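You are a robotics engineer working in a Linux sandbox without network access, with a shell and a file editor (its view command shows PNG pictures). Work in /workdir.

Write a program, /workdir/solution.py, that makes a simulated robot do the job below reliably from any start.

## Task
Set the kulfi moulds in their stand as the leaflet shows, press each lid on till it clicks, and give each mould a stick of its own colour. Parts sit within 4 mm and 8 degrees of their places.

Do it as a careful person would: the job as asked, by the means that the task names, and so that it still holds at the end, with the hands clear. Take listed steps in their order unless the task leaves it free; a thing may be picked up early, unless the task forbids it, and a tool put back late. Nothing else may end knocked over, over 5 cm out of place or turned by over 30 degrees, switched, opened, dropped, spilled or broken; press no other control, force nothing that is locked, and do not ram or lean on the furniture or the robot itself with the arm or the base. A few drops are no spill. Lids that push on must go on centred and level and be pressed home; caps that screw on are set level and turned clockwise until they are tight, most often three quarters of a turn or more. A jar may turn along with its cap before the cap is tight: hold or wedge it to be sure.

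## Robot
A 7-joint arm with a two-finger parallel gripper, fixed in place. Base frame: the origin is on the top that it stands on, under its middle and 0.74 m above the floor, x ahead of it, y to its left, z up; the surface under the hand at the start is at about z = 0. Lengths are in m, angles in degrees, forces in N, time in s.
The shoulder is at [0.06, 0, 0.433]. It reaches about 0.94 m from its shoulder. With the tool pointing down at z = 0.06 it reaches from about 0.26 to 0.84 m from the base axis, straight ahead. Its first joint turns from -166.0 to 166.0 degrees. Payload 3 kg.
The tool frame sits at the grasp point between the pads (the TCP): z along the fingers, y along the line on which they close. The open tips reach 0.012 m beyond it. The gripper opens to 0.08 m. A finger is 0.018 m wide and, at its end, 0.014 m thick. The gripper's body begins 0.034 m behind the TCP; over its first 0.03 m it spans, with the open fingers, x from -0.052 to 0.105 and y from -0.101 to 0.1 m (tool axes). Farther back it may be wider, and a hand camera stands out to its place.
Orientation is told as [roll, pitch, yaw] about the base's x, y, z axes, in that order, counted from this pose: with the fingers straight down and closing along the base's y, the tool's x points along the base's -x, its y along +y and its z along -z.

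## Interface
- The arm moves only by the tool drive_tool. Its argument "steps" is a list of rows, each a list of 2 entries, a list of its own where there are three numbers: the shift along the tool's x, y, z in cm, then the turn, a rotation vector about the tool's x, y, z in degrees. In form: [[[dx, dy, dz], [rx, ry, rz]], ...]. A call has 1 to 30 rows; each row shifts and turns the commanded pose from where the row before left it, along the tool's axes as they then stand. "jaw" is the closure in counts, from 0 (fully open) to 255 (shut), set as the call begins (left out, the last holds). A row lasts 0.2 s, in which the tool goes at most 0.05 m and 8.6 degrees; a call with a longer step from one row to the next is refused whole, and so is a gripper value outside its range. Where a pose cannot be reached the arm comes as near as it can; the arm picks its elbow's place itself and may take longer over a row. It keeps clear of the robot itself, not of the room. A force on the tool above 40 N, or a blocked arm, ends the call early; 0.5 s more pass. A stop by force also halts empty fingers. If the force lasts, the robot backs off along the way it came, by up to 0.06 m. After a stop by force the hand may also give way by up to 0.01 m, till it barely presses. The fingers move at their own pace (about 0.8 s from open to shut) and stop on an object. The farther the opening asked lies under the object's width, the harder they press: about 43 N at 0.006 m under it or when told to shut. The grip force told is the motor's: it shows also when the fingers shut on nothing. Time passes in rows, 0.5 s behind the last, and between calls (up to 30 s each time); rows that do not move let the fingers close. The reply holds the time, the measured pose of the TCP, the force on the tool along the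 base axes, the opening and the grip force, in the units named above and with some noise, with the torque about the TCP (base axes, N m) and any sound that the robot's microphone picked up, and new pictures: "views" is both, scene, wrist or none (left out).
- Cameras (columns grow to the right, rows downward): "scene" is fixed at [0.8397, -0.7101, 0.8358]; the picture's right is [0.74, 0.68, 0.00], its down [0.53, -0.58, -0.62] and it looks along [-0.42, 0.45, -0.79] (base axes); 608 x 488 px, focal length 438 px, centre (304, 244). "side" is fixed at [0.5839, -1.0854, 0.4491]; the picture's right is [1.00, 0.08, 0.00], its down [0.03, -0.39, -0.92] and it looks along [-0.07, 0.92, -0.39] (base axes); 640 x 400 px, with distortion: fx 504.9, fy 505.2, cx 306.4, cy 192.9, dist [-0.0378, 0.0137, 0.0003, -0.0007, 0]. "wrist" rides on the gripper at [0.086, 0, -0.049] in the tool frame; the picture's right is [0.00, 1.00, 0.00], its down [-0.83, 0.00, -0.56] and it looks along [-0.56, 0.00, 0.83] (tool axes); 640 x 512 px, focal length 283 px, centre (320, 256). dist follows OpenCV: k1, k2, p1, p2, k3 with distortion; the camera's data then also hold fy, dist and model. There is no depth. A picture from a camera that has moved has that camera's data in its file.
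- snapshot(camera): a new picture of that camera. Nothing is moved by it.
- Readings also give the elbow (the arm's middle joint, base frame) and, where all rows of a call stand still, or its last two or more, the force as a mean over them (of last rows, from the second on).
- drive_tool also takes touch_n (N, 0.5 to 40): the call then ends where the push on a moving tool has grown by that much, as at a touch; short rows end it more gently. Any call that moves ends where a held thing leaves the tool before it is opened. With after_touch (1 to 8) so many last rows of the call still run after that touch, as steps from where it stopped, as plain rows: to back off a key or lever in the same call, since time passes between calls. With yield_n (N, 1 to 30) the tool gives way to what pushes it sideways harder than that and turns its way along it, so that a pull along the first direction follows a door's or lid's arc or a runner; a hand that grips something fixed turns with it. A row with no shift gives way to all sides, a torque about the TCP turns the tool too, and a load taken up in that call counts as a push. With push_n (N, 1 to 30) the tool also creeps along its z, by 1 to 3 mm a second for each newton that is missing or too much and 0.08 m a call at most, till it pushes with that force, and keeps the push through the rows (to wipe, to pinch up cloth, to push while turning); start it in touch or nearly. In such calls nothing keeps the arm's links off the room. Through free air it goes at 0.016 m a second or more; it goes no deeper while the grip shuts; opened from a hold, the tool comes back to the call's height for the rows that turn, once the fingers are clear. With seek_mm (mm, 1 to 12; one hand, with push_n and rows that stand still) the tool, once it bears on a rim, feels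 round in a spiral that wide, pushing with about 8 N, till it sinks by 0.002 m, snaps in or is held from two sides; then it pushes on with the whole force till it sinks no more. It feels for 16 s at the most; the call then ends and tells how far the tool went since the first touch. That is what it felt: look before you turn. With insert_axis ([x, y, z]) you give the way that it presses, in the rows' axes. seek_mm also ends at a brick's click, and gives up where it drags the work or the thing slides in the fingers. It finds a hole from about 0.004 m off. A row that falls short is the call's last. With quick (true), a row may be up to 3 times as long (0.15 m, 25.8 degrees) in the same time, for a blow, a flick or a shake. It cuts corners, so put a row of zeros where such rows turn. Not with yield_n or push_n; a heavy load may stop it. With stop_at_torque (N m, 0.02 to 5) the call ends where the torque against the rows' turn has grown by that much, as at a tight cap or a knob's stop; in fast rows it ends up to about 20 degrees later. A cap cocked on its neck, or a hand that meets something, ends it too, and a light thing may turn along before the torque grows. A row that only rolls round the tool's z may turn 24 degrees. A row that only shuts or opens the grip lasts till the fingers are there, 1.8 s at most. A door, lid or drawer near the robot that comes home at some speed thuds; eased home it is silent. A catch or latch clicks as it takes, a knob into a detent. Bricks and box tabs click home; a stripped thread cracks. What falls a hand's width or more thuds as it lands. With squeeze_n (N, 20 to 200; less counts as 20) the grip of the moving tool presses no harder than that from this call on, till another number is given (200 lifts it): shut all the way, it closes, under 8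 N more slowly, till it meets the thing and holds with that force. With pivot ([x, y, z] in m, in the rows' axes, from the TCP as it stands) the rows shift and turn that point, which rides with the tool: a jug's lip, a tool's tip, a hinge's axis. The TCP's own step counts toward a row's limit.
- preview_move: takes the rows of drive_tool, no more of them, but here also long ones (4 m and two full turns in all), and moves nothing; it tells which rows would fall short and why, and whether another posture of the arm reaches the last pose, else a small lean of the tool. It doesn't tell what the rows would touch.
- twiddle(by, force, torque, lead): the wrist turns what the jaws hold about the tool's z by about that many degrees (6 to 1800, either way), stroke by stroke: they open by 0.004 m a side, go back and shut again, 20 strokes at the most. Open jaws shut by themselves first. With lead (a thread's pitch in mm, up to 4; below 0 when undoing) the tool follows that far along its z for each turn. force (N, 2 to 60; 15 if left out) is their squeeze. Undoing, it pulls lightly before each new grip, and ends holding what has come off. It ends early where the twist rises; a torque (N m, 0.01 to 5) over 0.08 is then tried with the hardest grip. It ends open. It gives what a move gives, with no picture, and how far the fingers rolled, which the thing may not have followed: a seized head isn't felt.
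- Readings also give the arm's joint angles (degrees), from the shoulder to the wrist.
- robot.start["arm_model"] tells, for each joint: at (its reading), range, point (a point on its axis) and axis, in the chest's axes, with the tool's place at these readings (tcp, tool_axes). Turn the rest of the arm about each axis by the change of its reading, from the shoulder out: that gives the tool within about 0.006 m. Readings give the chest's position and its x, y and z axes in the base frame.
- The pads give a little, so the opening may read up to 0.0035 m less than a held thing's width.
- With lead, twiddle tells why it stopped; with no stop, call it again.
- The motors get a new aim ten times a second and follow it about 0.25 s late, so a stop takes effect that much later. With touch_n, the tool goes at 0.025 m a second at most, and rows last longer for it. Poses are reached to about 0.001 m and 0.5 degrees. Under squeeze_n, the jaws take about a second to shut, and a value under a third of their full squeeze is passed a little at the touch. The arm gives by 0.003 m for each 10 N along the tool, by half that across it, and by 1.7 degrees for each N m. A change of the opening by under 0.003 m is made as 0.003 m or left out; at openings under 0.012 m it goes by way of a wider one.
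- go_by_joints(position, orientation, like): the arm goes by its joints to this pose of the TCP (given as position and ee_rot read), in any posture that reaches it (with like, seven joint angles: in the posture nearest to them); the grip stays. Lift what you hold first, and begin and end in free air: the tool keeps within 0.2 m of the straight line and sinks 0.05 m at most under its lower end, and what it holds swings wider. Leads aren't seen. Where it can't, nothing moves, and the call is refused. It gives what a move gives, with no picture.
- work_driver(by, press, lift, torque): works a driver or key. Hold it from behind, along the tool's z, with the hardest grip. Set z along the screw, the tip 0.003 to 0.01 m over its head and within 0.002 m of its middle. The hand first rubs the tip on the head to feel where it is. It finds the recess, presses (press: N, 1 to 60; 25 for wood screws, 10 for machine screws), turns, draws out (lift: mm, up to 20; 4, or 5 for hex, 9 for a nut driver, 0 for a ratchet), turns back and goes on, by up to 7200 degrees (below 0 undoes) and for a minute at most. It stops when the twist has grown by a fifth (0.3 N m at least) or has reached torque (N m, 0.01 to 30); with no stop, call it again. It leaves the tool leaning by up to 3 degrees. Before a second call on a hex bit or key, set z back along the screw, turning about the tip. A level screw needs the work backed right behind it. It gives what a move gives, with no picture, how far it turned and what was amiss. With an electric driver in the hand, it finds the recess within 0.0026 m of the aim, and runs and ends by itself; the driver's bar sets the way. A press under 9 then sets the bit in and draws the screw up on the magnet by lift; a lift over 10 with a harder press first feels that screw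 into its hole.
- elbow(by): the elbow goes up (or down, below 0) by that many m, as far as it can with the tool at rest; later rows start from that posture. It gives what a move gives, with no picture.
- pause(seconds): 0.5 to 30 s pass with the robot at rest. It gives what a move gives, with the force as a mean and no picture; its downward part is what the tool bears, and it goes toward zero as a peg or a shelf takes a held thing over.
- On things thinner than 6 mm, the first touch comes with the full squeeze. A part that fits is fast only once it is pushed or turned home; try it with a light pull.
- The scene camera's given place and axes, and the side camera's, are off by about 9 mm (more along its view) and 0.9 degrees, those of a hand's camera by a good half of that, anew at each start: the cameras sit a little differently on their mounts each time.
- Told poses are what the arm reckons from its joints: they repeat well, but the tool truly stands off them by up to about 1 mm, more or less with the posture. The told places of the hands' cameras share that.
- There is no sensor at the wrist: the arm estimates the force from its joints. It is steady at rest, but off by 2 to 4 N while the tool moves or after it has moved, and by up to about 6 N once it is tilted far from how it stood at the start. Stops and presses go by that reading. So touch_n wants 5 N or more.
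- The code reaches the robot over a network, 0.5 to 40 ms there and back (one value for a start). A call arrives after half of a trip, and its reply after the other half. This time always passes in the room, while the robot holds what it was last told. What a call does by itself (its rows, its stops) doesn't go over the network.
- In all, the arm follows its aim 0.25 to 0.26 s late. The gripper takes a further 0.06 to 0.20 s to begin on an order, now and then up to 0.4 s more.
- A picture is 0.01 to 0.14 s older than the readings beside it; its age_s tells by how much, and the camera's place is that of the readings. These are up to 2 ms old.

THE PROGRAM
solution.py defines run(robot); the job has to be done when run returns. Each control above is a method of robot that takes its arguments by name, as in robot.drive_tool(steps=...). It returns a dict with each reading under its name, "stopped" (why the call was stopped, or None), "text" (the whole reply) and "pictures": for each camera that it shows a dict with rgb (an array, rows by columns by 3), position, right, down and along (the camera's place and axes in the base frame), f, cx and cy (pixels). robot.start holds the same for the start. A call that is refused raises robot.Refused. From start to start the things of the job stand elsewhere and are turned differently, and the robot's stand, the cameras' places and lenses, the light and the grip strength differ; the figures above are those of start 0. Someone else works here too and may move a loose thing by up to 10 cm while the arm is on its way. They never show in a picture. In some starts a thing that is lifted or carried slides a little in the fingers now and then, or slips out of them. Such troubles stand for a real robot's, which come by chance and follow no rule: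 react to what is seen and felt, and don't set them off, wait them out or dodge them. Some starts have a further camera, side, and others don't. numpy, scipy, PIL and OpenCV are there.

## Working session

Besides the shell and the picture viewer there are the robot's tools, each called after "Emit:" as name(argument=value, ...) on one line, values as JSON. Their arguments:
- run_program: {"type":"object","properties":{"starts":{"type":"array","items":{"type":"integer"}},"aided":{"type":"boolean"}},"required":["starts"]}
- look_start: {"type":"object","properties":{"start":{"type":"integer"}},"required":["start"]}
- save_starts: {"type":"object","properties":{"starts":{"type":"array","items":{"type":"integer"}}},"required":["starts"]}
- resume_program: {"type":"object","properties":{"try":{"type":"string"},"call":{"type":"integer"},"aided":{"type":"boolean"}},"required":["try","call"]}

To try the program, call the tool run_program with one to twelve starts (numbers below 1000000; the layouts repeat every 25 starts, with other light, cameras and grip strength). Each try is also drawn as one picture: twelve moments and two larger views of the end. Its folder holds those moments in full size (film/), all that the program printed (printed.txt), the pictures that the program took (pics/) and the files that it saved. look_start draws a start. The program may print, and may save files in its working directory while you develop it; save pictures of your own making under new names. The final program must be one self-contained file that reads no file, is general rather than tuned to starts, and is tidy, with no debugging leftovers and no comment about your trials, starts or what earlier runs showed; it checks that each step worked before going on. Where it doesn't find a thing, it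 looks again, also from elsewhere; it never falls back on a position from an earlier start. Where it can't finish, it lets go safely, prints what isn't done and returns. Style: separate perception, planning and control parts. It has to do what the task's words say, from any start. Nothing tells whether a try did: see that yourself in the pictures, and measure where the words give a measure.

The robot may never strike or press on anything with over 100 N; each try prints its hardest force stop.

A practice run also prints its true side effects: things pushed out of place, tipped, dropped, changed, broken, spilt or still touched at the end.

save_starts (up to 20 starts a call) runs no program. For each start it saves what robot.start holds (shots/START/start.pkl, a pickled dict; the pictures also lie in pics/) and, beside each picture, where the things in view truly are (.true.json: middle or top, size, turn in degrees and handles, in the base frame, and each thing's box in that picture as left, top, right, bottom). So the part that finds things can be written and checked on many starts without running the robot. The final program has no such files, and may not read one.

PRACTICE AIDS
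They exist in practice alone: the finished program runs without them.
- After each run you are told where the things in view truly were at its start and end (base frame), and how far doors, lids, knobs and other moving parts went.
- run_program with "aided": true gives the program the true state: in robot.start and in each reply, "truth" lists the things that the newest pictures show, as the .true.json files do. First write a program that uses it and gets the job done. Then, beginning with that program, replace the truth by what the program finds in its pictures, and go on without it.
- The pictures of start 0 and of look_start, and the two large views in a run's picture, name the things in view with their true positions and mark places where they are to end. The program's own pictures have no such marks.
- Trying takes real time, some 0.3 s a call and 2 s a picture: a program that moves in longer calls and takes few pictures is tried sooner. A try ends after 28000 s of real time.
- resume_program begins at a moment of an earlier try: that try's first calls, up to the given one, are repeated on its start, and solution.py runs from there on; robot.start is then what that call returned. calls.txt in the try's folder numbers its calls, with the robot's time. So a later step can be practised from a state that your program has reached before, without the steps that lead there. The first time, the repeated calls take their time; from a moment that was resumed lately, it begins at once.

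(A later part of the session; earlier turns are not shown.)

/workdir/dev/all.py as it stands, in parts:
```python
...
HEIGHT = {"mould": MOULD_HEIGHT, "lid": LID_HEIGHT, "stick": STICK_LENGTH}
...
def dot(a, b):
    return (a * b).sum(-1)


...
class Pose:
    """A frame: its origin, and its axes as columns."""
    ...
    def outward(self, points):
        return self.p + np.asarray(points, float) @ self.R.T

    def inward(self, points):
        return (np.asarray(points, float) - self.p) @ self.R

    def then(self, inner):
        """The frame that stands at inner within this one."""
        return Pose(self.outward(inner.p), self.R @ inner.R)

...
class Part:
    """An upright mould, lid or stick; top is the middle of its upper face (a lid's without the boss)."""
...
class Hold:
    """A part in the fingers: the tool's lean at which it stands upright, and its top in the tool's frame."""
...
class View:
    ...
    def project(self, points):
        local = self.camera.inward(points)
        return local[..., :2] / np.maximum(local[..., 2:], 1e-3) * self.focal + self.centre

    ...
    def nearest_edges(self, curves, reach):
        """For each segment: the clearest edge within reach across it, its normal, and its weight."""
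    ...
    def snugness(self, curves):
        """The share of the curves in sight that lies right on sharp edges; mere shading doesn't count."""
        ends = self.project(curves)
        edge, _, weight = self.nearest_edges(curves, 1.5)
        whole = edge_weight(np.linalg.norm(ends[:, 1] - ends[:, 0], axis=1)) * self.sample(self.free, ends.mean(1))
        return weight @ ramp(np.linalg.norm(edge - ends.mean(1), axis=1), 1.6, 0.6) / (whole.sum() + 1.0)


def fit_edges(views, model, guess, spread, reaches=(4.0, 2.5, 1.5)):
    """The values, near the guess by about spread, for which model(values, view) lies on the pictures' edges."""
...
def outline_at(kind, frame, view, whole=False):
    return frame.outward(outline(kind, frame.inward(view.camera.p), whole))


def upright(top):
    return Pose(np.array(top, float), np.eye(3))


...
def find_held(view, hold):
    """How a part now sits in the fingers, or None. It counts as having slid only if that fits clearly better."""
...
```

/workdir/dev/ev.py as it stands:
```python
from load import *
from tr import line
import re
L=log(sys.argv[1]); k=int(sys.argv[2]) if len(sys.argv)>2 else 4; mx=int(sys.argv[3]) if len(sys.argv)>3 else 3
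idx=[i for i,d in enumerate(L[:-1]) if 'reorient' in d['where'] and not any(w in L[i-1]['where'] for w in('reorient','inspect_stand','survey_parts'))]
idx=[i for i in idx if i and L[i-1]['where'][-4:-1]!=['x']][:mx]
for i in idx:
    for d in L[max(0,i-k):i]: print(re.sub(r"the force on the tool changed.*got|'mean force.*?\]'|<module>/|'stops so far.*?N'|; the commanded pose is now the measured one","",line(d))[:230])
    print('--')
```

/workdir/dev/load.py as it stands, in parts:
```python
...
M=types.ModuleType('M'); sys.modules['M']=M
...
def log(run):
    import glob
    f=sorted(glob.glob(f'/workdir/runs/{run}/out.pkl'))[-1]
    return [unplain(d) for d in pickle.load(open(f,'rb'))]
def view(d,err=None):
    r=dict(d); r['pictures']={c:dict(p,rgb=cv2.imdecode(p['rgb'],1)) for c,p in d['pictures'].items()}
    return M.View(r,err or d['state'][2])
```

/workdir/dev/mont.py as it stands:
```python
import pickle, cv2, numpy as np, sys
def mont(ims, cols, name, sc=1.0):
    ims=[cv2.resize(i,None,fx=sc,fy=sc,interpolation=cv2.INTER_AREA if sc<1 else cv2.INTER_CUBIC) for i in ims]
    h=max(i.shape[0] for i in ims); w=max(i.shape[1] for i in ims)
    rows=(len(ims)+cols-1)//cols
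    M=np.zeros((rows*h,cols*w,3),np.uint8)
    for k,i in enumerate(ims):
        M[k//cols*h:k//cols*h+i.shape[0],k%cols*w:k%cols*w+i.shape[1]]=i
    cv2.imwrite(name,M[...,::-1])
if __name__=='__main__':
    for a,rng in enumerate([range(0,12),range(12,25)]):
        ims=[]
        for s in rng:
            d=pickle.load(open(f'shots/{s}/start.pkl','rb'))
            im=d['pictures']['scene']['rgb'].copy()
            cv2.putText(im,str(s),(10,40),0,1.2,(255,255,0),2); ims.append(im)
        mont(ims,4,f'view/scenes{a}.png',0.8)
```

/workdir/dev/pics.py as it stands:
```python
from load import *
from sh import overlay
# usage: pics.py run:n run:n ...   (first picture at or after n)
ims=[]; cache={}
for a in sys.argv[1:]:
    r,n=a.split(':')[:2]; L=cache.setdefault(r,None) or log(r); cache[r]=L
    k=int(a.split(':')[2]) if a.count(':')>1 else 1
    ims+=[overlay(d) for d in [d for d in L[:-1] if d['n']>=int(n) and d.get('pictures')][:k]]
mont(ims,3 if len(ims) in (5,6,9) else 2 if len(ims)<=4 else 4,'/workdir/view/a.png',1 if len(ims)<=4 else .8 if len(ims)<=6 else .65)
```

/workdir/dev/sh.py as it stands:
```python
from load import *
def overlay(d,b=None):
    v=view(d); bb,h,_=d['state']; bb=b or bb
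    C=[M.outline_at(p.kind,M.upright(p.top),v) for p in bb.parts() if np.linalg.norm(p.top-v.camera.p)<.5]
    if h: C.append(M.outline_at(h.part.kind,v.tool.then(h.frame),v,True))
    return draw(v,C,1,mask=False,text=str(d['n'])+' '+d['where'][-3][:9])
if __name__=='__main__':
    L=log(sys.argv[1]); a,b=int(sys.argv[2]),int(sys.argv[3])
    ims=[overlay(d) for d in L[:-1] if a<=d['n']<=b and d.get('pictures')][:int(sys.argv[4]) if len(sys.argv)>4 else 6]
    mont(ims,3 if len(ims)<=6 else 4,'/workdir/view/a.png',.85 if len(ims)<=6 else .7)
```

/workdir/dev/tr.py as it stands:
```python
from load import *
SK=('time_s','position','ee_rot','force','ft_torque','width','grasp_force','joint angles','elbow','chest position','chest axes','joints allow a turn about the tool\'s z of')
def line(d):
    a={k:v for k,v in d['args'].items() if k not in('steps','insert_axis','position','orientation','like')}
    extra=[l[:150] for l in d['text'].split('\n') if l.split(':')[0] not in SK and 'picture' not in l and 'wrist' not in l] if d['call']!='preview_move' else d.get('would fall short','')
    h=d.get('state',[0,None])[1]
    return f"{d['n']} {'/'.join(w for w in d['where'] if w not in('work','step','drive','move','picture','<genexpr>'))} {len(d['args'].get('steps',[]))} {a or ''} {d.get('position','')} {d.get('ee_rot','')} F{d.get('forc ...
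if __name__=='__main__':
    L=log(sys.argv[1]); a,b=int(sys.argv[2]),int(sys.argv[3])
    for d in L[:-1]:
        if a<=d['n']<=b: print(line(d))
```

View /workdir/view/a.png

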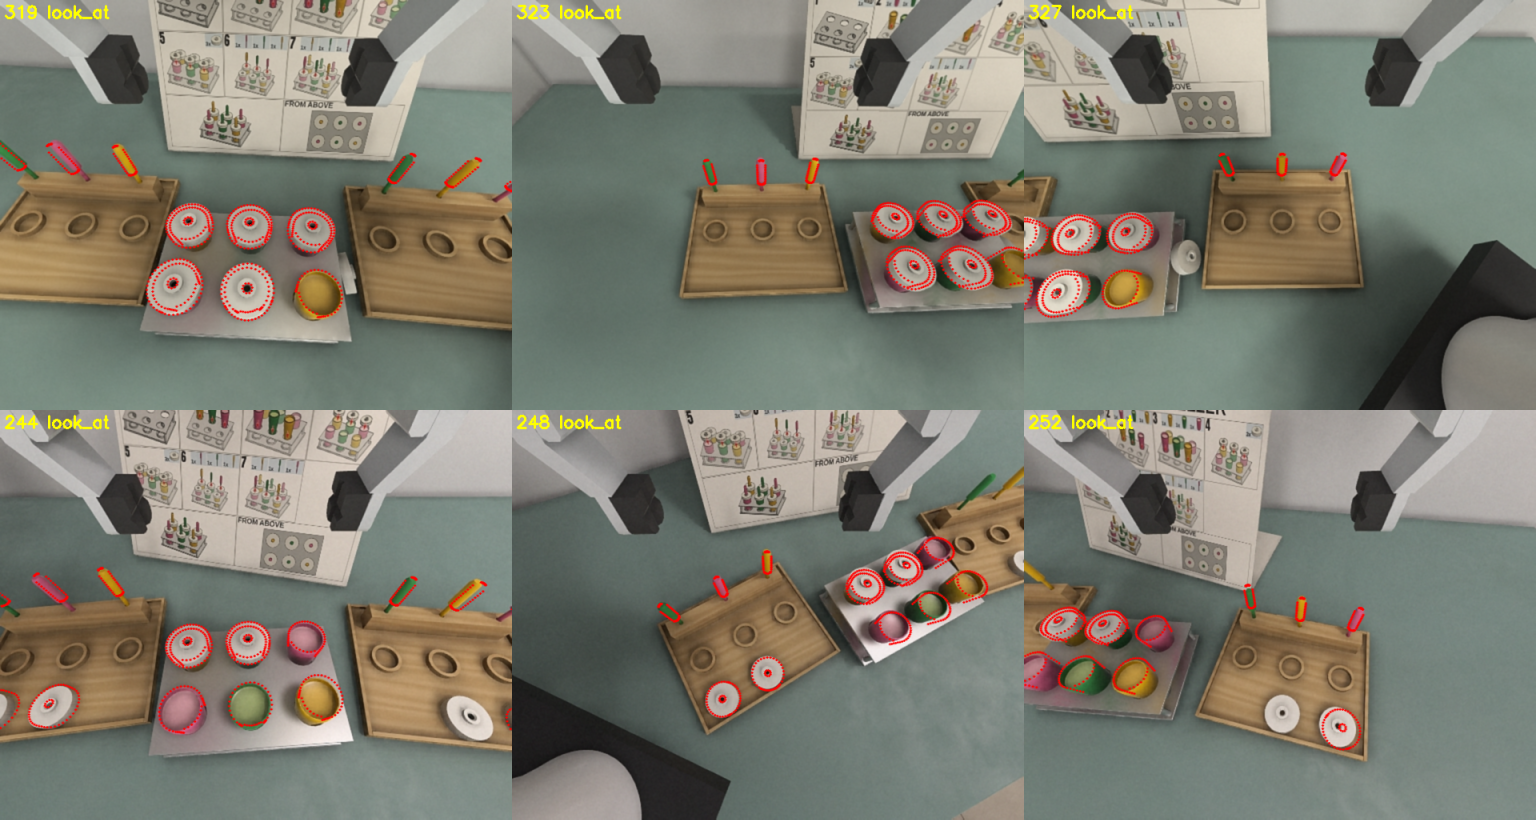

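```bash
cd /workdir/dev && cat > slides.py <<'EOF'
from load import *
import glob
for r in sorted(sum((glob.glob('/workdir/runs/%s*'%a) for a in sys.argv[1:]),[])):
    run=os.path.basename(r); L=log(run); out=[]
    for a,b in zip(L[:-2],L[1:-1]):
        h,g=a['state'][1],b['state'][1]
        if h and g and (np.linalg.norm(h.top-g.top)>.0025 or abs(h.lean-g.lean)>3): out.append(f"{a['n']} {h.part.kind} {((g.top-h.top)*1e3).round(1)} {h.lean:.0f}>{g.lean:.0f}")
    print(run,out)
EOF
python slides.py 014 015; python pics.py 015_start100:326:2 015_start120:285:1 015_start120:297:3; python ev.py 015_start100 4 3 | tail -10|cut -c1-200; python ev.py 015_start120 3 4 |cut -c1-200
```

```text
014_start14 []
014_start15 ['82 mould [ 2.8 -0.1  0.1] 0>-4', '84 mould [-6.1  0.3  1.2] -4>1', '107 mould [ 4.9  0.1 -0.8] -0>-4', '151 mould [-2.6  0.5  1.2] -8>-8', '174 mould [-3.   0.1  1.4] 12>12']
014_start16 ['473 stick [ 3.4  0.2 -2.8] 12>8']
014_start19 ['47 mould [ 4.6  0.  -0.8] 0>-4', '95 mould [ 5.9 -0.  -0.8] 0>-4', '116 mould [-2.9 -0.4  1. ] 4>4', '139 mould [ 1.7  0.4 -3.4] 12>11']
014_start20 []
014_start4 ['174 mould [-2.4 -0.1  0.9] 20>20', '421 stick [ 2.5 -0.3 -1.7] -4>-5', '469 stick [ 1.8  0.5 -2.2] 32>30']
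015_start100 ['166 mould [-1.8 -0.1 -8.8] 28>25', '168 mould [ 2.1  0.3 -1.7] 25>23']
015_start101 ['95 mould [ 5.4 -0.3 -1.1] -0>-4']
015_start105 ['76 mould [ 5.4  0.1 -0.5] 0>-4', '120 mould [ 3.   0.  -3.5] 0>-2', '166 mould [ 2.3 -0.4 -1.4] 12>11', '168 mould [1.1 0.4 0.8] 11>8']
015_start106 ['93 mould [ 3.7 -0.6 -0.7] 0>-3', '162 mould [ 4.2 -0.2 -2. ] 20>19']
015_start109 ['95 mould [ 4.   0.  -0.7] 0>-2', '118 mould [ 4.   0.2 -0.7] 0>-4', '166 mould [-3.2  0.1  1.2] 24>25']
015_start110 ['47 mould [ 3.   0.1 -0.3] 0>-4', '93 mould [ 3.4  0.  -0.7] 0>-3', '116 mould [ 4.4  0.3 -1.2] 0>-4', '377 stick [-1.4  0.3  2.7] 0>1']
015_start111 ['102 mould [ 6.1 -0.1 -1. ] 0>-4']
015_start112 []
015_start114 ['141 mould [-2.3  0.3  1.3] 28>28']
015_start118 ['93 mould [ 5.2 -0.2 -1.6] 0>-3', '116 mould [ 2.9  0.  -0.3] 0>-3', '141 mould [ 4.9 -0.1 -0.7] 8>4', '189 mould [ 9.8 -0.3  1.2] 16>-11', '442 stick [ 5.8 -0.1 -2.3] 0>-2', '458 stick [-8.3  0.   7.4] -1>2']
015_start120 ['93 mould [ 4.4  0.1 -1.2] 0>-3', '116 mould [ 4.1  0.2 -1.4] 0>-3', '211 lid [0.1 0.2 3.2] 0>-1', '330 lid [ 3.1  0.1 -4.7] 0>-11', '332 lid [ 8.   0.1 -4.8] -11>-40', '343 lid [-5.7  0.2  5.1] -40>-36', '345 lid [ 0.4 -0.   0.7] -36>-39']
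015_start121 ['118 mould [ 4.3  0.  -0.9] -0>-3', '141 mould [ 5.4  0.1 -1.2] 12>8', '162 mould [-1.4  0.   4.2] 24>24', '339 stick [ 2.9 -0.4 -1.6] 0>-0', '377 stick [ 2.4 -0.  -1. ] 0>-3', '425 stick [ 2.8 -0.  -0.7] 0>-2']
311 pick 1 {'touch_n': 8} [0.6825, -0.5466, 0.0492] [0.1, 32.0, 119.1] F[0.0, 1.3, -1.3] w0.056 
312 pick/descend 9 {'touch_n': 6} [0.6825, -0.547, 0.028] [0.2, 32.0, 119.1] F[0.1, 0.9, -1.4] w0.056 ["stopped in row 9: "]
313 pick 2  [0.6822, -0.5473, 0.0498] [0.1, 32.0, 119.1] F[0.1, 0.6, -2.0] w0.056 
314 pick 4  [0.6816, -0.5464, 0.1594] [0.1, 32.0, 119.1] F[0.2, 0.3, -1.8] w0.056 
--
326 pick/look 1 {'views': 'wrist'} [0.6847, -0.5476, 0.1601] [0.1, -24.0, -21.4] F[0.8, 0.8, -1.6] w0.056 []
327 pick 5 {'touch_n': 8} [0.6875, -0.5502, 0.0486] [0.1, -23.9, -21.5] F[0.4, 1.3, -0.2] w0.056 
328 pick/look 1 {'views': 'wrist'} [0.6877, -0.5503, 0.0491] [0.1, -24.0, -21.5] F[0.6, 1.4, -0.2] w0.056 []
329 pick 4  [0.6881, -0.5503, 0.1601] [0.1, -24.0, -21.4] F[0.4, 1.4, -1.9] w0.056 
--
282 pick/set_jaws 1 {'jaw': 255, 'squeeze_n': 30} [0.2446, 0.1241, 0.0267] [0.0, 4.2, 43.2] F[1.3, 0.4, 1.8] w0.0479 [, ]
283 pick 2  [0.2442, 0.1239, 0.0506] [0.0, 4.0, 43.2] F[1.6, -0.5, -0.8] w0.0479 [] H[-1.1 -0.   6.2]/-4.0
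284 pick 4  [0.3114, 0.1678, 0.16] [0.0, 4.2, 43.2] F[1.1, 0.6, 0.6] w0.0053 ['heard: thud', , 'stopped in row 4: the held thing left the tool'] H[-1.1 -0.   6.2]/-4.0
--
312 place/carry_over/can_drive 2    F w  H[-0.1  0.   5.2]/0.0
313 place/carry_over 7  [0.5308, 0.1096, 0.1591] [0.1, 0.1, 52.8] F[1.6, 0.9, -1.0] w0.0485 [] H[-0.1  0.   5.2]/0.0
314 place/take_aim/look 1 {'views': 'wrist'} [0.5306, 0.1097, 0.1593] [0.0, 0.1, 52.9] F[1.7, 0.7, -1.0] w0.0485 [, ] H[-0.1  0.   5.2]/0.0
--
320 place/carry_over/can_drive 2    F w  H[-0.1  0.   5.2]/0.0
321 place/carry_over 9  [0.5315, 0.1096, 0.1603] [-0.1, -0.1, 53.0] F[1.3, 2.0, 1.8] w0.0485 [] H[-0.1  0.   5.2]/0.0
322 place/take_aim/look 1 {'views': 'wrist'} [0.5315, 0.1096, 0.1599] [-0.2, 0.0, 53.0] F[1.5, 2.4, 1.5] w0.0485 [, ] H[-0.1  0.   5.2]/0.0
--
333 place 4  [0.5329, 0.1147, 0.1125] [-0.2, 39.8, 52.9] F[1.5, -0.7, 1.8] w0.0479 [] H[11.   0.3 -4.4]/-39.7
334 place/seat_lid/lower/descend 14 {'touch_n': 6} [0.5336, 0.1152, 0.1013] [-0.2, 39.7, 52.9] F[1.3, 1.9, 0.0] w0.0475 [, "stopped in row 4: "] H[11.   0.3 -4.4]/-39.7
335 place/seat_lid/press/press 4 {'push_n': 10, 'seek_mm': 4} [0.5298, 0.1143, 0.0867] [-1.1, 38.8, 51.4] F[2.2, -1.1, 4.7] w0.0472 [, 'the tool went since the first touch: [-0.0046, -0.0018, -0.0013]
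--
```

View /workdir/view/a.png

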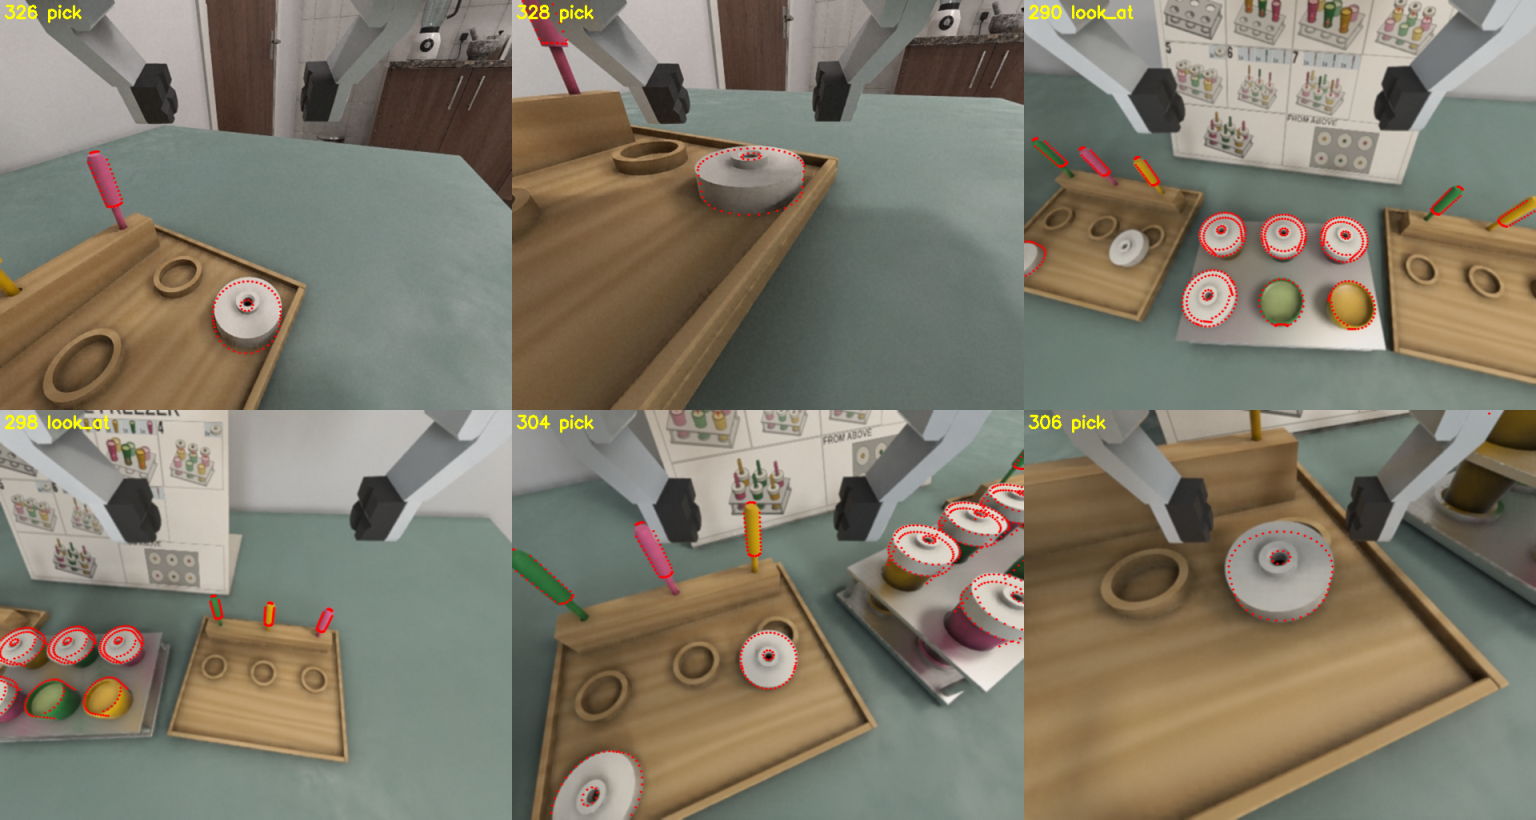

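```bash
cd /workdir/dev && cat > t18.py <<'EOF'
from load import *
ims=[]; cache={}
for a in sys.argv[1:]:
    r,n=a.split(':'); n=int(n); L=cache.get(r) or log(r); cache[r]=L
    d=L[n-1]; v=view(d); h0=d['state'][1]; h1=M.find_held(v,h0) or h0
    cs=[M.outline_at(h.part.kind,v.tool.then(h.frame),v,True) for h in (h0,h1)]
    sc=2; im=cv2.resize(np.clip(v.image,0,255).astype(np.uint8),None,fx=sc,fy=sc,interpolation=cv2.INTER_CUBIC)
    for c,col in zip(cs,((255,0,0),(0,0,255))):
        for s in v.project(c).mean(1): cv2.circle(im,tuple(map(int,np.round(((s+.5)*sc-.5)*16))),16,col,-1,cv2.LINE_AA,4)
    im=np.ascontiguousarray(im[::-1,::-1][100:800,440:840]); cv2.putText(im,'%s %d %.2f %.2f'%(r[-3:],n,*[v.snugness(c) for c in cs]),(5,22),0,.7,(255,255,0),2); ims.append(im)
mont(ims,4,'/workdir/view/a.png',1)
EOF
python t18.py 015_start101:95 015_start100:166 015_start118:189 015_start121:162 015_start118:442 015_start118:458 015_start121:339 015_start120:211
```

```text
(no output)
```

View /workdir/view/a.png

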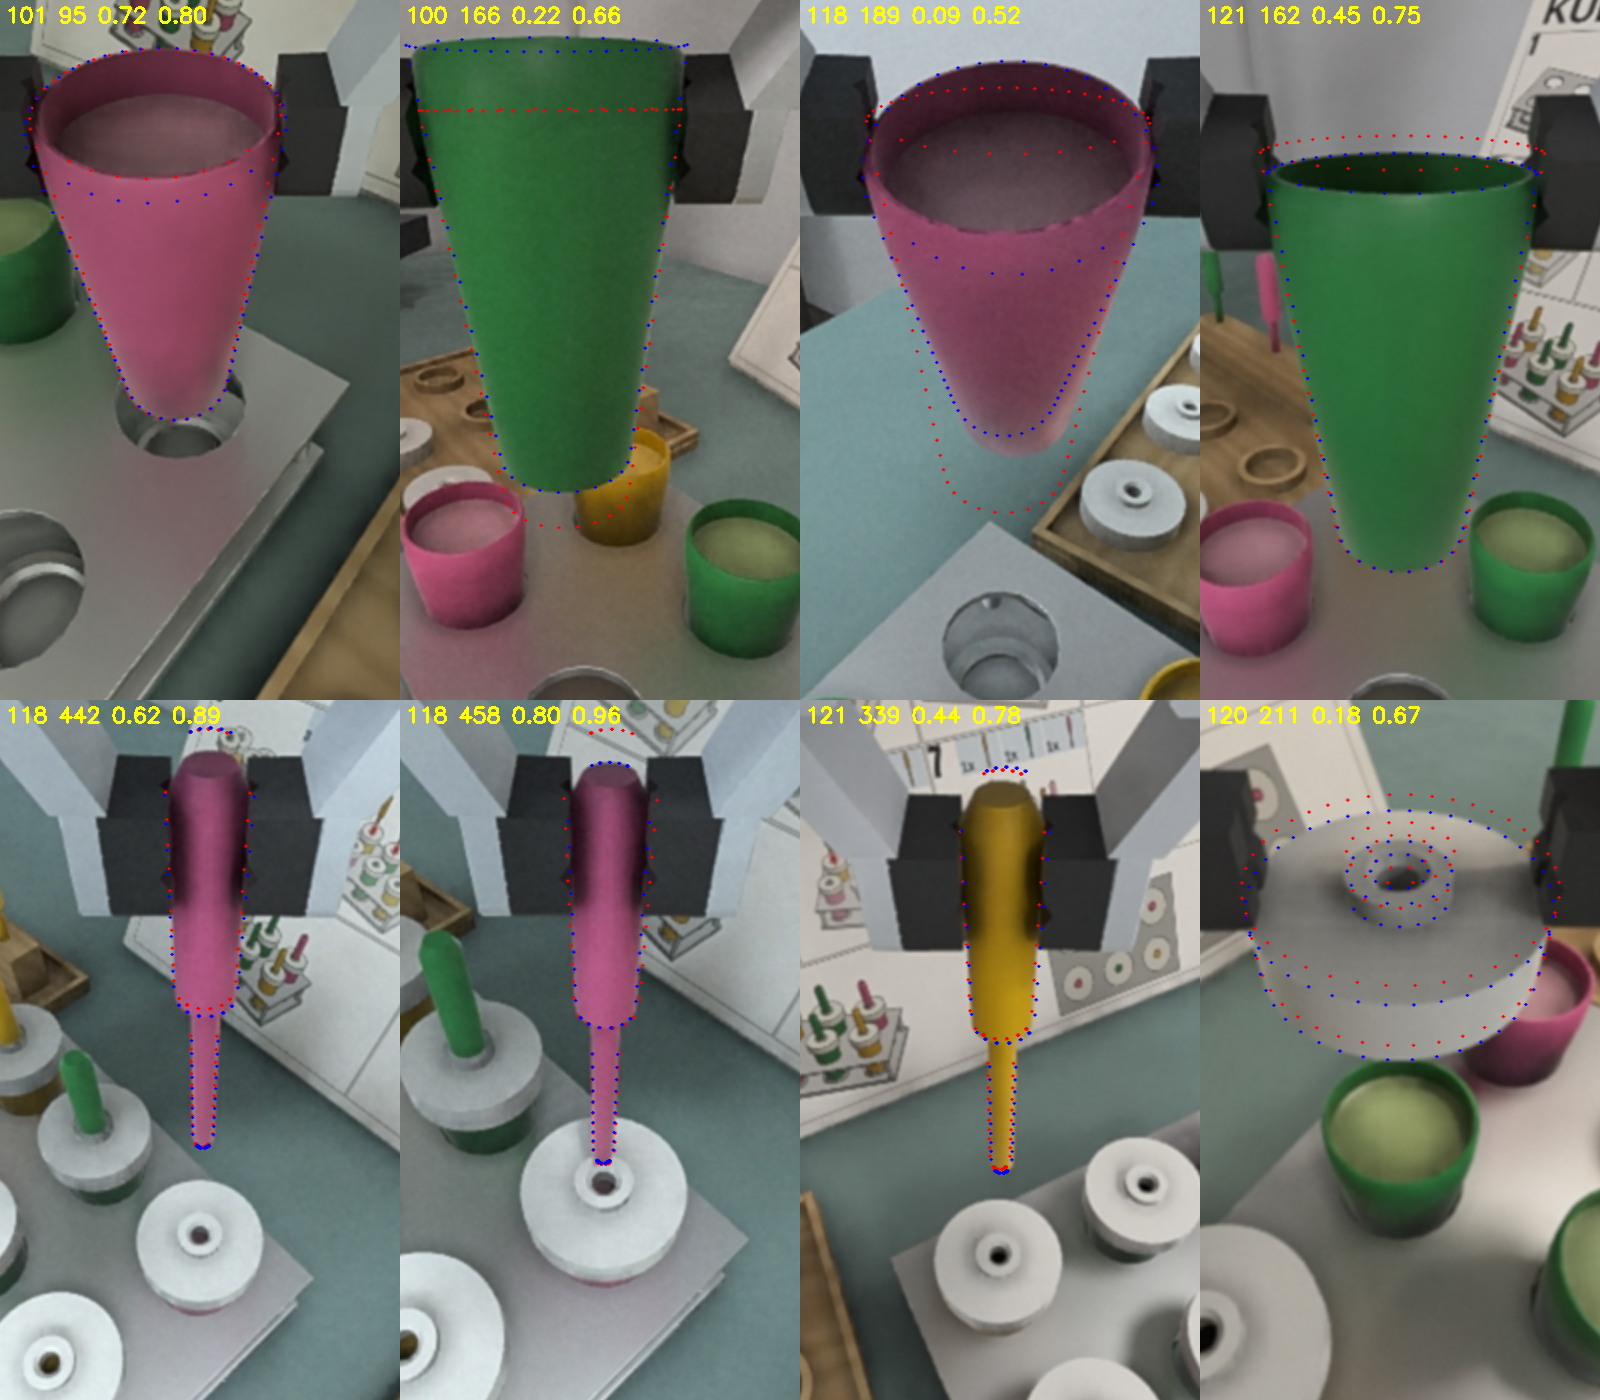

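```bash
cd /workdir/dev && cat > held_data.py <<'EOF'
from load import *
import glob
out=[]
for r in sorted(sum((glob.glob('/workdir/runs/%s*'%a) for a in ('014','015')),[])):
    run=os.path.basename(r); L=log(run); first=None
    for d in L[:-1]:
        h=d['state'][1]
        if h is None: first=None; continue
        if first is None: first=(d['n'],h)
        if d.get('pictures') and 'take_aim' in d['where']:
            e=d['state'][2]
            out.append(dict(run=run,n=d['n'],pick=first[0],kind=h.part.kind,colour=first[1].part.colour,lean=first[1].lean,top=first[1].top,err=(e.p,e.R),d={k:d[k] for k in('pictures','position','ee_rot','width')}))
pickle.dump(out,open('held.pkl','wb')); print(len(out))
EOF
python held_data.py; cat > t19.py <<'EOF'
from load import *
D=pickle.load(open('held.pkl','rb'))
for kind in ('mould','stick','lid'):
    R=[];W=[]
    for e in D:
        if e['kind']!=kind or abs(e['lean'])>5: continue
        v=view(e['d'],M.Pose(*e['err'])); h=M.Hold(M.Part(kind,e['colour'],None),e['lean'],e['top'])
        c=M.outline_at(kind,v.tool.then(h.frame),v,True)
        edge,nrm,w=v.nearest_edges(c,4.); mid=v.project(c).mean(1); cen=v.project(v.tool.then(h.frame).outward([0,0,-M.HEIGHT[kind]/3]))
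        sg=np.sign(M.dot(nrm,mid-cen)); depth=v.camera.inward(c.mean(1))[:,2]
        R.append(M.dot(edge-mid,nrm)*sg*depth/v.focal*1e3); W.append(w>.3)
    R=np.array(R);W=np.array(W); R[~W]=np.nan
    import warnings; warnings.simplefilter('ignore')
    print(kind,len(R)); print(' '.join('%d:%.1f(%.1f)'%(i,np.nanmedian(R[:,i]),W[:,i].mean()) for i in range(0,R.shape[1],2)))
EOF
python t19.py
```

```text
594
mould 144
0:nan(0.0) 2:nan(0.0) 4:0.2(0.4) 6:0.3(1.0) 8:0.4(1.0) 10:0.5(1.0) 12:0.6(1.0) 14:0.5(1.0) 16:0.4(1.0) 18:0.3(1.0) 20:nan(0.0) 22:nan(0.0) 24:0.5(0.9) 26:0.5(1.0) 28:0.6(0.9) 30:0.5(0.9) 32:nan(0.0) 34:nan(0.0) 36:0.6(1.0) 38:0.4(1.0) 40:0.2(1.0) 42:0.2(1.0) 44:0.1(1.0) 46:0.0(1.0) 48:nan(0.0) 50:nan(0.0) 52:0.6(1.0) 54:0.5(1.0) 56:0.2(1.0) 58:0.1(1.0) 60:0.0(1.0) 62:0.0(1.0) 64:-0.1(1.0) 66:-0.6(1.0) 68:-0.6(1.0) 70:-0.6(1.0) 72:-0.5(0.9)
stick 150
0:nan(0.0) 2:nan(0.0) 4:nan(0.0) 6:-0.1(0.1) 8:0.0(1.0) 10:nan(0.0) 12:nan(0.0) 14:nan(0.0) 16:0.0(0.1) 18:0.1(1.0) 20:0.1(1.0) 22:0.0(1.0) 24:0.1(1.0) 26:0.0(1.0) 28:-0.1(1.0) 30:0.1(1.0) 32:0.1(1.0) 34:0.1(1.0) 36:0.0(1.0) 38:-0.1(1.0) 40:-0.5(0.9) 42:-0.5(0.8) 44:-0.5(0.8) 46:0.5(1.0) 48:0.6(0.3) 50:0.4(1.0) 52:-0.1(1.0) 54:0.0(1.0) 56:0.0(1.0) 58:0.0(1.0) 60:-0.1(1.0) 62:0.0(1.0) 64:0.0(1.0) 66:0.0(1.0) 68:-0.5(0.8) 70:-0.5(0.8) 72:0.4(1.0) 74:0.5(0.6) 76:0.5(1.0) 78:-0.1(1.0) 80:-0.1(1.0) 82:0.0(1.0) 84:-0.1(1.0) 86:-0.1(1.0) 88:-0.1(1.0) 90:0.0(1.0) 92:-0.1(1.0) 94:-0.5(0.9) 96:-0.5(0.8) 98:-0.5(0.8) 100:0.5(1.0) 102:0.6(0.3) 104:0.4(1.0) 106:-0.1(1.0) 108:0.0(1.0) 110:0.0(1.0) 112:0.0(1.0) 114:-0.1(1.0) 116:0.0(1.0) 118:0.0(1.0) 120:0.0(1.0)
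lid 138
0:nan(0.0) 2:nan(0.0) 4:0.0(0.6) 6:0.0(0.9) 8:0.0(0.9) 10:0.0(0.9) 12:0.0(1.0) 14:0.0(0.9) 16:0.0(0.9) 18:0.0(0.8) 20:nan(0.0) 22:nan(0.0) 24:0.0(1.0) 26:-0.1(0.9) 28:0.0(1.0) 30:0.0(1.0) 32:0.0(0.9) 34:0.0(1.0) 36:0.1(1.0) 38:0.0(1.0) 40:0.3(0.8) 42:0.5(0.9) 44:-0.3(1.0) 46:-0.2(1.0) 48:0.5(1.0) 50:nan(0.0) 52:-0.1(0.9) 54:-0.2(0.0) 56:nan(0.0) 58:-0.1(0.7) 60:-0.1(0.7) 62:-0.1(0.8) 64:-0.1(0.9) 66:-0.1(0.8) 68:-0.1(0.8) 70:0.8(0.0) 72:0.2(0.8) 74:0.3(0.8) 76:0.4(1.0) 78:-0.2(0.7) 80:-0.2(0.8) 82:0.4(0.9) 84:0.3(0.8) 86:0.2(0.9) 88:0.2(0.8) 90:0.2(0.9) 92:0.3(1.0)
```

```bash
cd /workdir/dev && cat > t20.py <<'EOF'
from load import *
D=pickle.load(open('held.pkl','rb'))
names={'mould':['MOULD_RADIUS','MOULD_FOOT_RADIUS','MOULD_HEIGHT','MOULD_WALL'],'stick':['CROWN_RADIUS','HANDLE_LENGTH','STICK_LENGTH','HANDLE_RADIUS','SHAFT_RADIUS'],'lid':['LID_RADIUS','LID_HEIGHT','BOSS_HEIGHT','BOSS_RADIUS','BORE_RADIUS']}
for kind,ns in names.items():
    E=[e for e in D if e['kind']==kind]; E=[e for e in E if abs(e['lean'])>5][::2]+[e for e in E if abs(e['lean'])<=5][::4]
    vs=[]
    for e in E:
        v=view(e['d'],M.Pose(*e['err'])); v.f=v.tool.then(M.Hold(None,e['lean'],e['top']).frame); vs.append(v)
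    g=[getattr(M,n) for n in ns]
    def model(x,v):
        for n,a in zip(ns,x): setattr(M,n,a)
        M.TAPER=(M.MOULD_RADIUS-M.MOULD_FOOT_RADIUS)/M.MOULD_HEIGHT
        return M.outline_at(kind,v.f.then(M.Pose(np.array([0,0,x[-1]]),np.eye(3))),v,True)
    x=M.fit_edges(vs,model,g+[0],[.001]*(len(g)+1),(4,3,2))
    print(kind,len(vs),dict(zip(ns+['dz'],(x*1e3).round(2).tolist())))
EOF
python t20.py
```

```text
mould 70 {'MOULD_RADIUS': 21.83, 'MOULD_FOOT_RADIUS': 14.07, 'MOULD_HEIGHT': 73.28, 'MOULD_WALL': 3.1, 'dz': 0.05}
stick 52 {'CROWN_RADIUS': 2.18, 'HANDLE_LENGTH': 44.45, 'STICK_LENGTH': 103.5, 'HANDLE_RADIUS': 6.1, 'SHAFT_RADIUS': 2.91, 'dz': -0.08}
lid 68 {'LID_RADIUS': 24.52, 'LID_HEIGHT': 12.17, 'BOSS_HEIGHT': 4.0, 'BOSS_RADIUS': 8.71, 'BORE_RADIUS': 5.3, 'dz': 0.04}
```

```bash
cd /workdir/dev && cat > t21.py <<'EOF'
from load import *
import warnings; warnings.simplefilter('ignore')
S={'mould':[],'stick':[],'lid':[]}
for run in ('015_start101','015_start105','015_start109','015_start110','015_start112','015_start121'):
    L=log(run)
    for i,d in enumerate(L[:-2]):
        if d.get('pictures') and 'pick' in d['where']:
            j=i
            while j<len(L)-1 and L[j]['state'][1] is None and 'pick' in L[j]['where']: j+=1
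            h=L[j]['state'][1]
            if h: v=view(d); v.top=h.part.top; S[h.part.kind].append(v)
names={'mould':['MOULD_RADIUS','MOULD_FOOT_RADIUS','MOULD_WALL'],'stick':['CROWN_RADIUS','HANDLE_LENGTH','HANDLE_RADIUS'],'lid':['LID_RADIUS','LID_HEIGHT','BOSS_HEIGHT','BORE_RADIUS']}
for kind,ns in names.items():
  for nm,vs in (('entry',S[kind][::2]),('hover',S[kind][1::2])):
    g=[getattr(M,n) for n in ns]
    def model(x,v):
        for n,a in zip(ns,x): setattr(M,n,a)
        M.TAPER=(M.MOULD_RADIUS-M.MOULD_FOOT_RADIUS)/M.MOULD_HEIGHT
        return M.outline_at(kind,M.upright(v.top+[0,0,x[-1]]),v)
    x=M.fit_edges(vs,model,g+[0],[.001]*(len(g)+1),(3,2)); model(g+[0],vs[0])
    print(kind,nm,len(vs),'z %.4f'%np.median([v.top[2] for v in vs]),dict(zip(ns+['dz'],(x*1e3).round(2).tolist())))
D=pickle.load(open('held.pkl','rb')); ims=[]
for e in [e for e in D if e['kind']=='mould' and e['lean']==0][3:40:18]+[e for e in D if e['kind']=='stick' and e['lean']==0][3:4]:
    im=cv2.imdecode(e['d']['pictures']['wrist']['rgb'],1)[::-1,::-1][50:190,240:400]; ims.append(cv2.resize(im,None,fx=4,fy=4,interpolation=cv2.INTER_CUBIC))
mont(ims,2,'/workdir/view/a.png',1)
EOF
python t21.py
```

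```text
mould entry 36 z 0.0824 {'MOULD_RADIUS': 21.05, 'MOULD_FOOT_RADIUS': 16.43, 'MOULD_WALL': 1.65, 'dz': -0.35}
mould hover 36 z 0.0824 {'MOULD_RADIUS': 20.97, 'MOULD_FOOT_RADIUS': 16.57, 'MOULD_WALL': 1.98, 'dz': -0.05}
stick entry 36 z 0.1135 {'CROWN_RADIUS': 5.16, 'HANDLE_LENGTH': 42.41, 'HANDLE_RADIUS': 6.06, 'dz': -1.48}
stick hover 36 z 0.1135 {'CROWN_RADIUS': 3.65, 'HANDLE_LENGTH': 44.18, 'HANDLE_RADIUS': 6.08, 'dz': -0.03}
lid entry 36 z 0.0203 {'LID_RADIUS': 24.64, 'LID_HEIGHT': 11.67, 'BOSS_HEIGHT': 2.25, 'BORE_RADIUS': 3.61, 'dz': -0.2}
lid hover 36 z 0.0203 {'LID_RADIUS': 24.6, 'LID_HEIGHT': 11.97, 'BOSS_HEIGHT': 4.07, 'BORE_RADIUS': 5.29, 'dz': -0.01}
```

View /workdir/view/a.png

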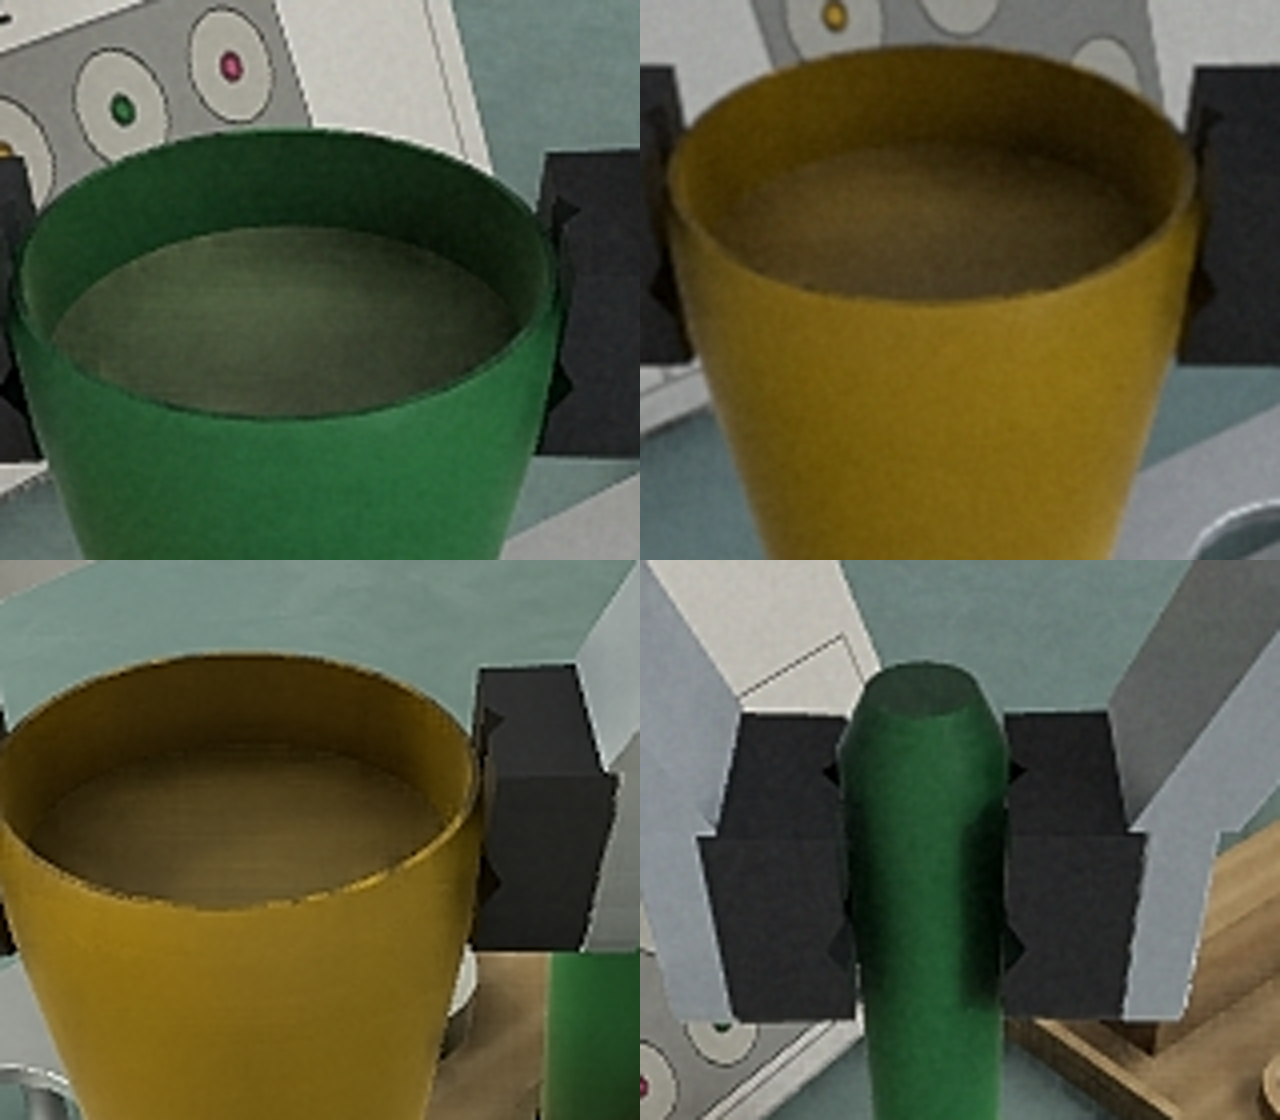

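```bash
cd /workdir/dev
f() { cut -c1-250; }; python ev.py 015_start111 3 2 | f; python ev.py 015_start118 3 4 | tail -8 | f; python ev.py 015_start121 6 1 | f; python tr.py 015_start100 156 164 | f;  python pics.py 015_start100:156:2 015_start111:20:3 015_start118:178:1
```

```text
252 choose_move/fly_to 0  [0.3735, 0.1495, 0.3201] [0.0, -0.1, 45.4] F[0.2, 2.0, 0.3] w0.0555 
253 choose_move/fly_to 5  [0.3232, 0.1245, 0.1697] [0.1, 0.0, 45.4] F[-1.1, 1.0, 1.4] w0.0555 ['out of reach, approached as far as the arm can: row 5 (row 5: joint 4 at its end (1 is at the shoulder); short by 0.01 m and 0.0 degre
254 choose_move/fly_to 1  [0.3221, 0.1249, 0.1686] [0.1, 0.1, 45.4] F[0.1, 1.1, 0.5] w0.0555 ['out of reach, approached as far as the arm can: row 1 (row 1: joint 4 at its end (1 is at the shoulder); short by 0.009 m and 0.0 degre
--
262 choose_move/fly_to 0  [0.373, 0.1494, 0.3196] [0.0, 0.0, 45.6] F[0.2, 1.5, 1.3] w0.0796 
263 choose_move/fly_to 5  [0.3227, 0.125, 0.1698] [-0.1, 0.0, 45.5] F[0.2, 1.8, 2.2] w0.0796 ['out of reach, approached as far as the arm can: row 5 (row 5: joint 4 at its end (1 is at the shoulder); short by 0.01 m and 0.0 degree
264 choose_move/fly_to 1  [0.3226, 0.1251, 0.1689] [-0.1, 0.0, 45.5] F[-0.8, 2.3, 1.6] w0.0796 ['out of reach, approached as far as the arm can: row 1 (row 1: joint 4 at its end (1 is at the shoulder); short by 0.009 m and 0.0 deg
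--
290 choose_move/fly_to 0  [0.3545, 0.0862, 0.3195] [-0.1, 4.0, 36.3] F[2.6, -0.7, 0.6] w0.0554 
291 choose_move/fly_to 5  [0.3274, 0.0782, 0.1666] [-0.1, 4.2, 36.4] F[1.0, 1.4, 0.0] w0.0554 ['out of reach, approached as far as the arm can: row 5 (row 5: joint 4 at its end (1 is at the shoulder); short by 0.007 m and 0.0 degr
292 choose_move/fly_to 1  [0.3263, 0.0788, 0.1646] [0.0, 4.1, 36.5] F[0.8, 0.1, -0.3] w0.0554 ['out of reach, approached as far as the arm can: row 1 (row 1: joint 4 at its end (1 is at the shoulder); short by 0.004 m and 0.0 degr
--
446 place/seat_stick/descend 12 {'touch_n': 6} [0.499, 0.1633, 0.1718] [0.0, 2.5, 0.6] F[1.4, -0.1, 1.1] w0.0113  H[  6.6  -0.1 -14.3]/-2.6
447 place/seat_stick/lower/descend 17 {'touch_n': 6} [0.4987, 0.1632, 0.1271] [0.0, 2.5, 0.6] F[-0.1, 0.0, 0.8] w0.0113 ["stopped in row 11: "] H[  6.6  -0.1 -14.3]/-2.6
448 place/seat_stick/press/press 16 {'push_n': 15} [0.4994, 0.1633, 0.127] [0.1, 2.6, 0.6] F[-3.8, 0.8, 14.7] w0.0113 [] H[  6.6  -0.1 -14.3]/-2.6
--
340 place 3 {'touch_n': 8} [0.4553, 0.2019, 0.1927] [0.1, 0.3, 66.7] F[0.5, -0.3, 0.8] w0.0119  H[  2.8  -0.4 -13.2]/-0.5
341 place/take_aim/look 1 {'views': 'wrist'} [0.4552, 0.2018, 0.1928] [0.1, 0.3, 66.7] F[0.7, -0.3, 0.6] w0.0119 [] H[  2.8  -0.4 -13.2]/-0.5
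342 place 1  [0.4546, 0.201, 0.1938] [0.1, 0.3, 66.7] F[1.3, 0.1, 0.6] w0.0119  H[  2.3  -0.3 -12.5]/-0.6
343 place/seat_stick/descend 12 {'touch_n': 6} [0.4551, 0.201, 0.1737] [0.1, 0.3, 66.7] F[-0.3, 0.0, 1.5] w0.0119  H[  2.3  -0.3 -12.5]/-0.6
344 place/seat_stick/lower/descend 17 {'touch_n': 6} [0.4555, 0.2006, 0.1258] [0.1, 0.3, 66.7] F[0.1, 0.2, 0.1] w0.0117 ["stopped in row 13: "] H[  2.3  -0.3 -12.5]/-0.6
345 place/seat_stick/press/press 16 {'push_n': 15} [0.4559, 0.201, 0.1256] [-0.1, 0.3, 66.6] F[-0.8, -3.1, 13.3] w0.0117 [] H[  2.3  -0.3 -12.5]/-0.6
--
156 pick/look 1 {'views': 'wrist'} [0.7513, -0.5035, 0.205] [0.1, -28.0, -36.2] F[1.0, 1.3, -0.8] w0.0563 ['mean force: [1.04, 1.21, -0.87]']
157 pick 5 {'touch_n': 8} [0.7388, -0.5041, 0.0984] [0.1, -28.0, -36.3] F[0.4, 0.6, -1.0] w0.0563 
158 pick/look 1 {'views': 'wrist'} [0.7389, -0.5041, 0.0986] [0.1, -28.0, -36.2] F[0.4, 0.6, -1.0] w0.0563 ['mean force: [0.43, 0.59, -1.04]']
159 pick 1 {'touch_n': 8} [0.7355, -0.5023, 0.0978] [0.1, -28.0, -36.3] F[0.2, 0.8, -1.5] w0.0563 
160 pick/descend 9 {'touch_n': 6} [0.7354, -0.5023, 0.0727] [0.1, -28.0, -36.3] F[-0.1, 0.7, -0.3] w0.0563 
161 <module>/pick/set_jaws 1 {'jaw': 255, 'squeeze_n': 30} [0.7354, -0.5023, 0.0728] [0.1, -28.0, -36.3] F[0.0, 0.6, -0.3] w0.0406 ['mean force: [0.11, 0.63, -0.31]']
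162 pick 3  [0.7352, -0.5022, 0.0979] [0.1, -27.9, -36.3] F[0.6, 1.5, -1.9] w0.0406  H[-2.5  0.  -0.7]/28.0
163 pick 4  [0.7389, -0.5041, 0.2051] [0.1, -28.0, -36.2] F[0.5, 0.7, -1.9] w0.0406  H[-2.5  0.  -0.7]/28.0
164 place/carry_over/can_drive 4    F w  H[-2.5  0.  -0.7]/28.0
```

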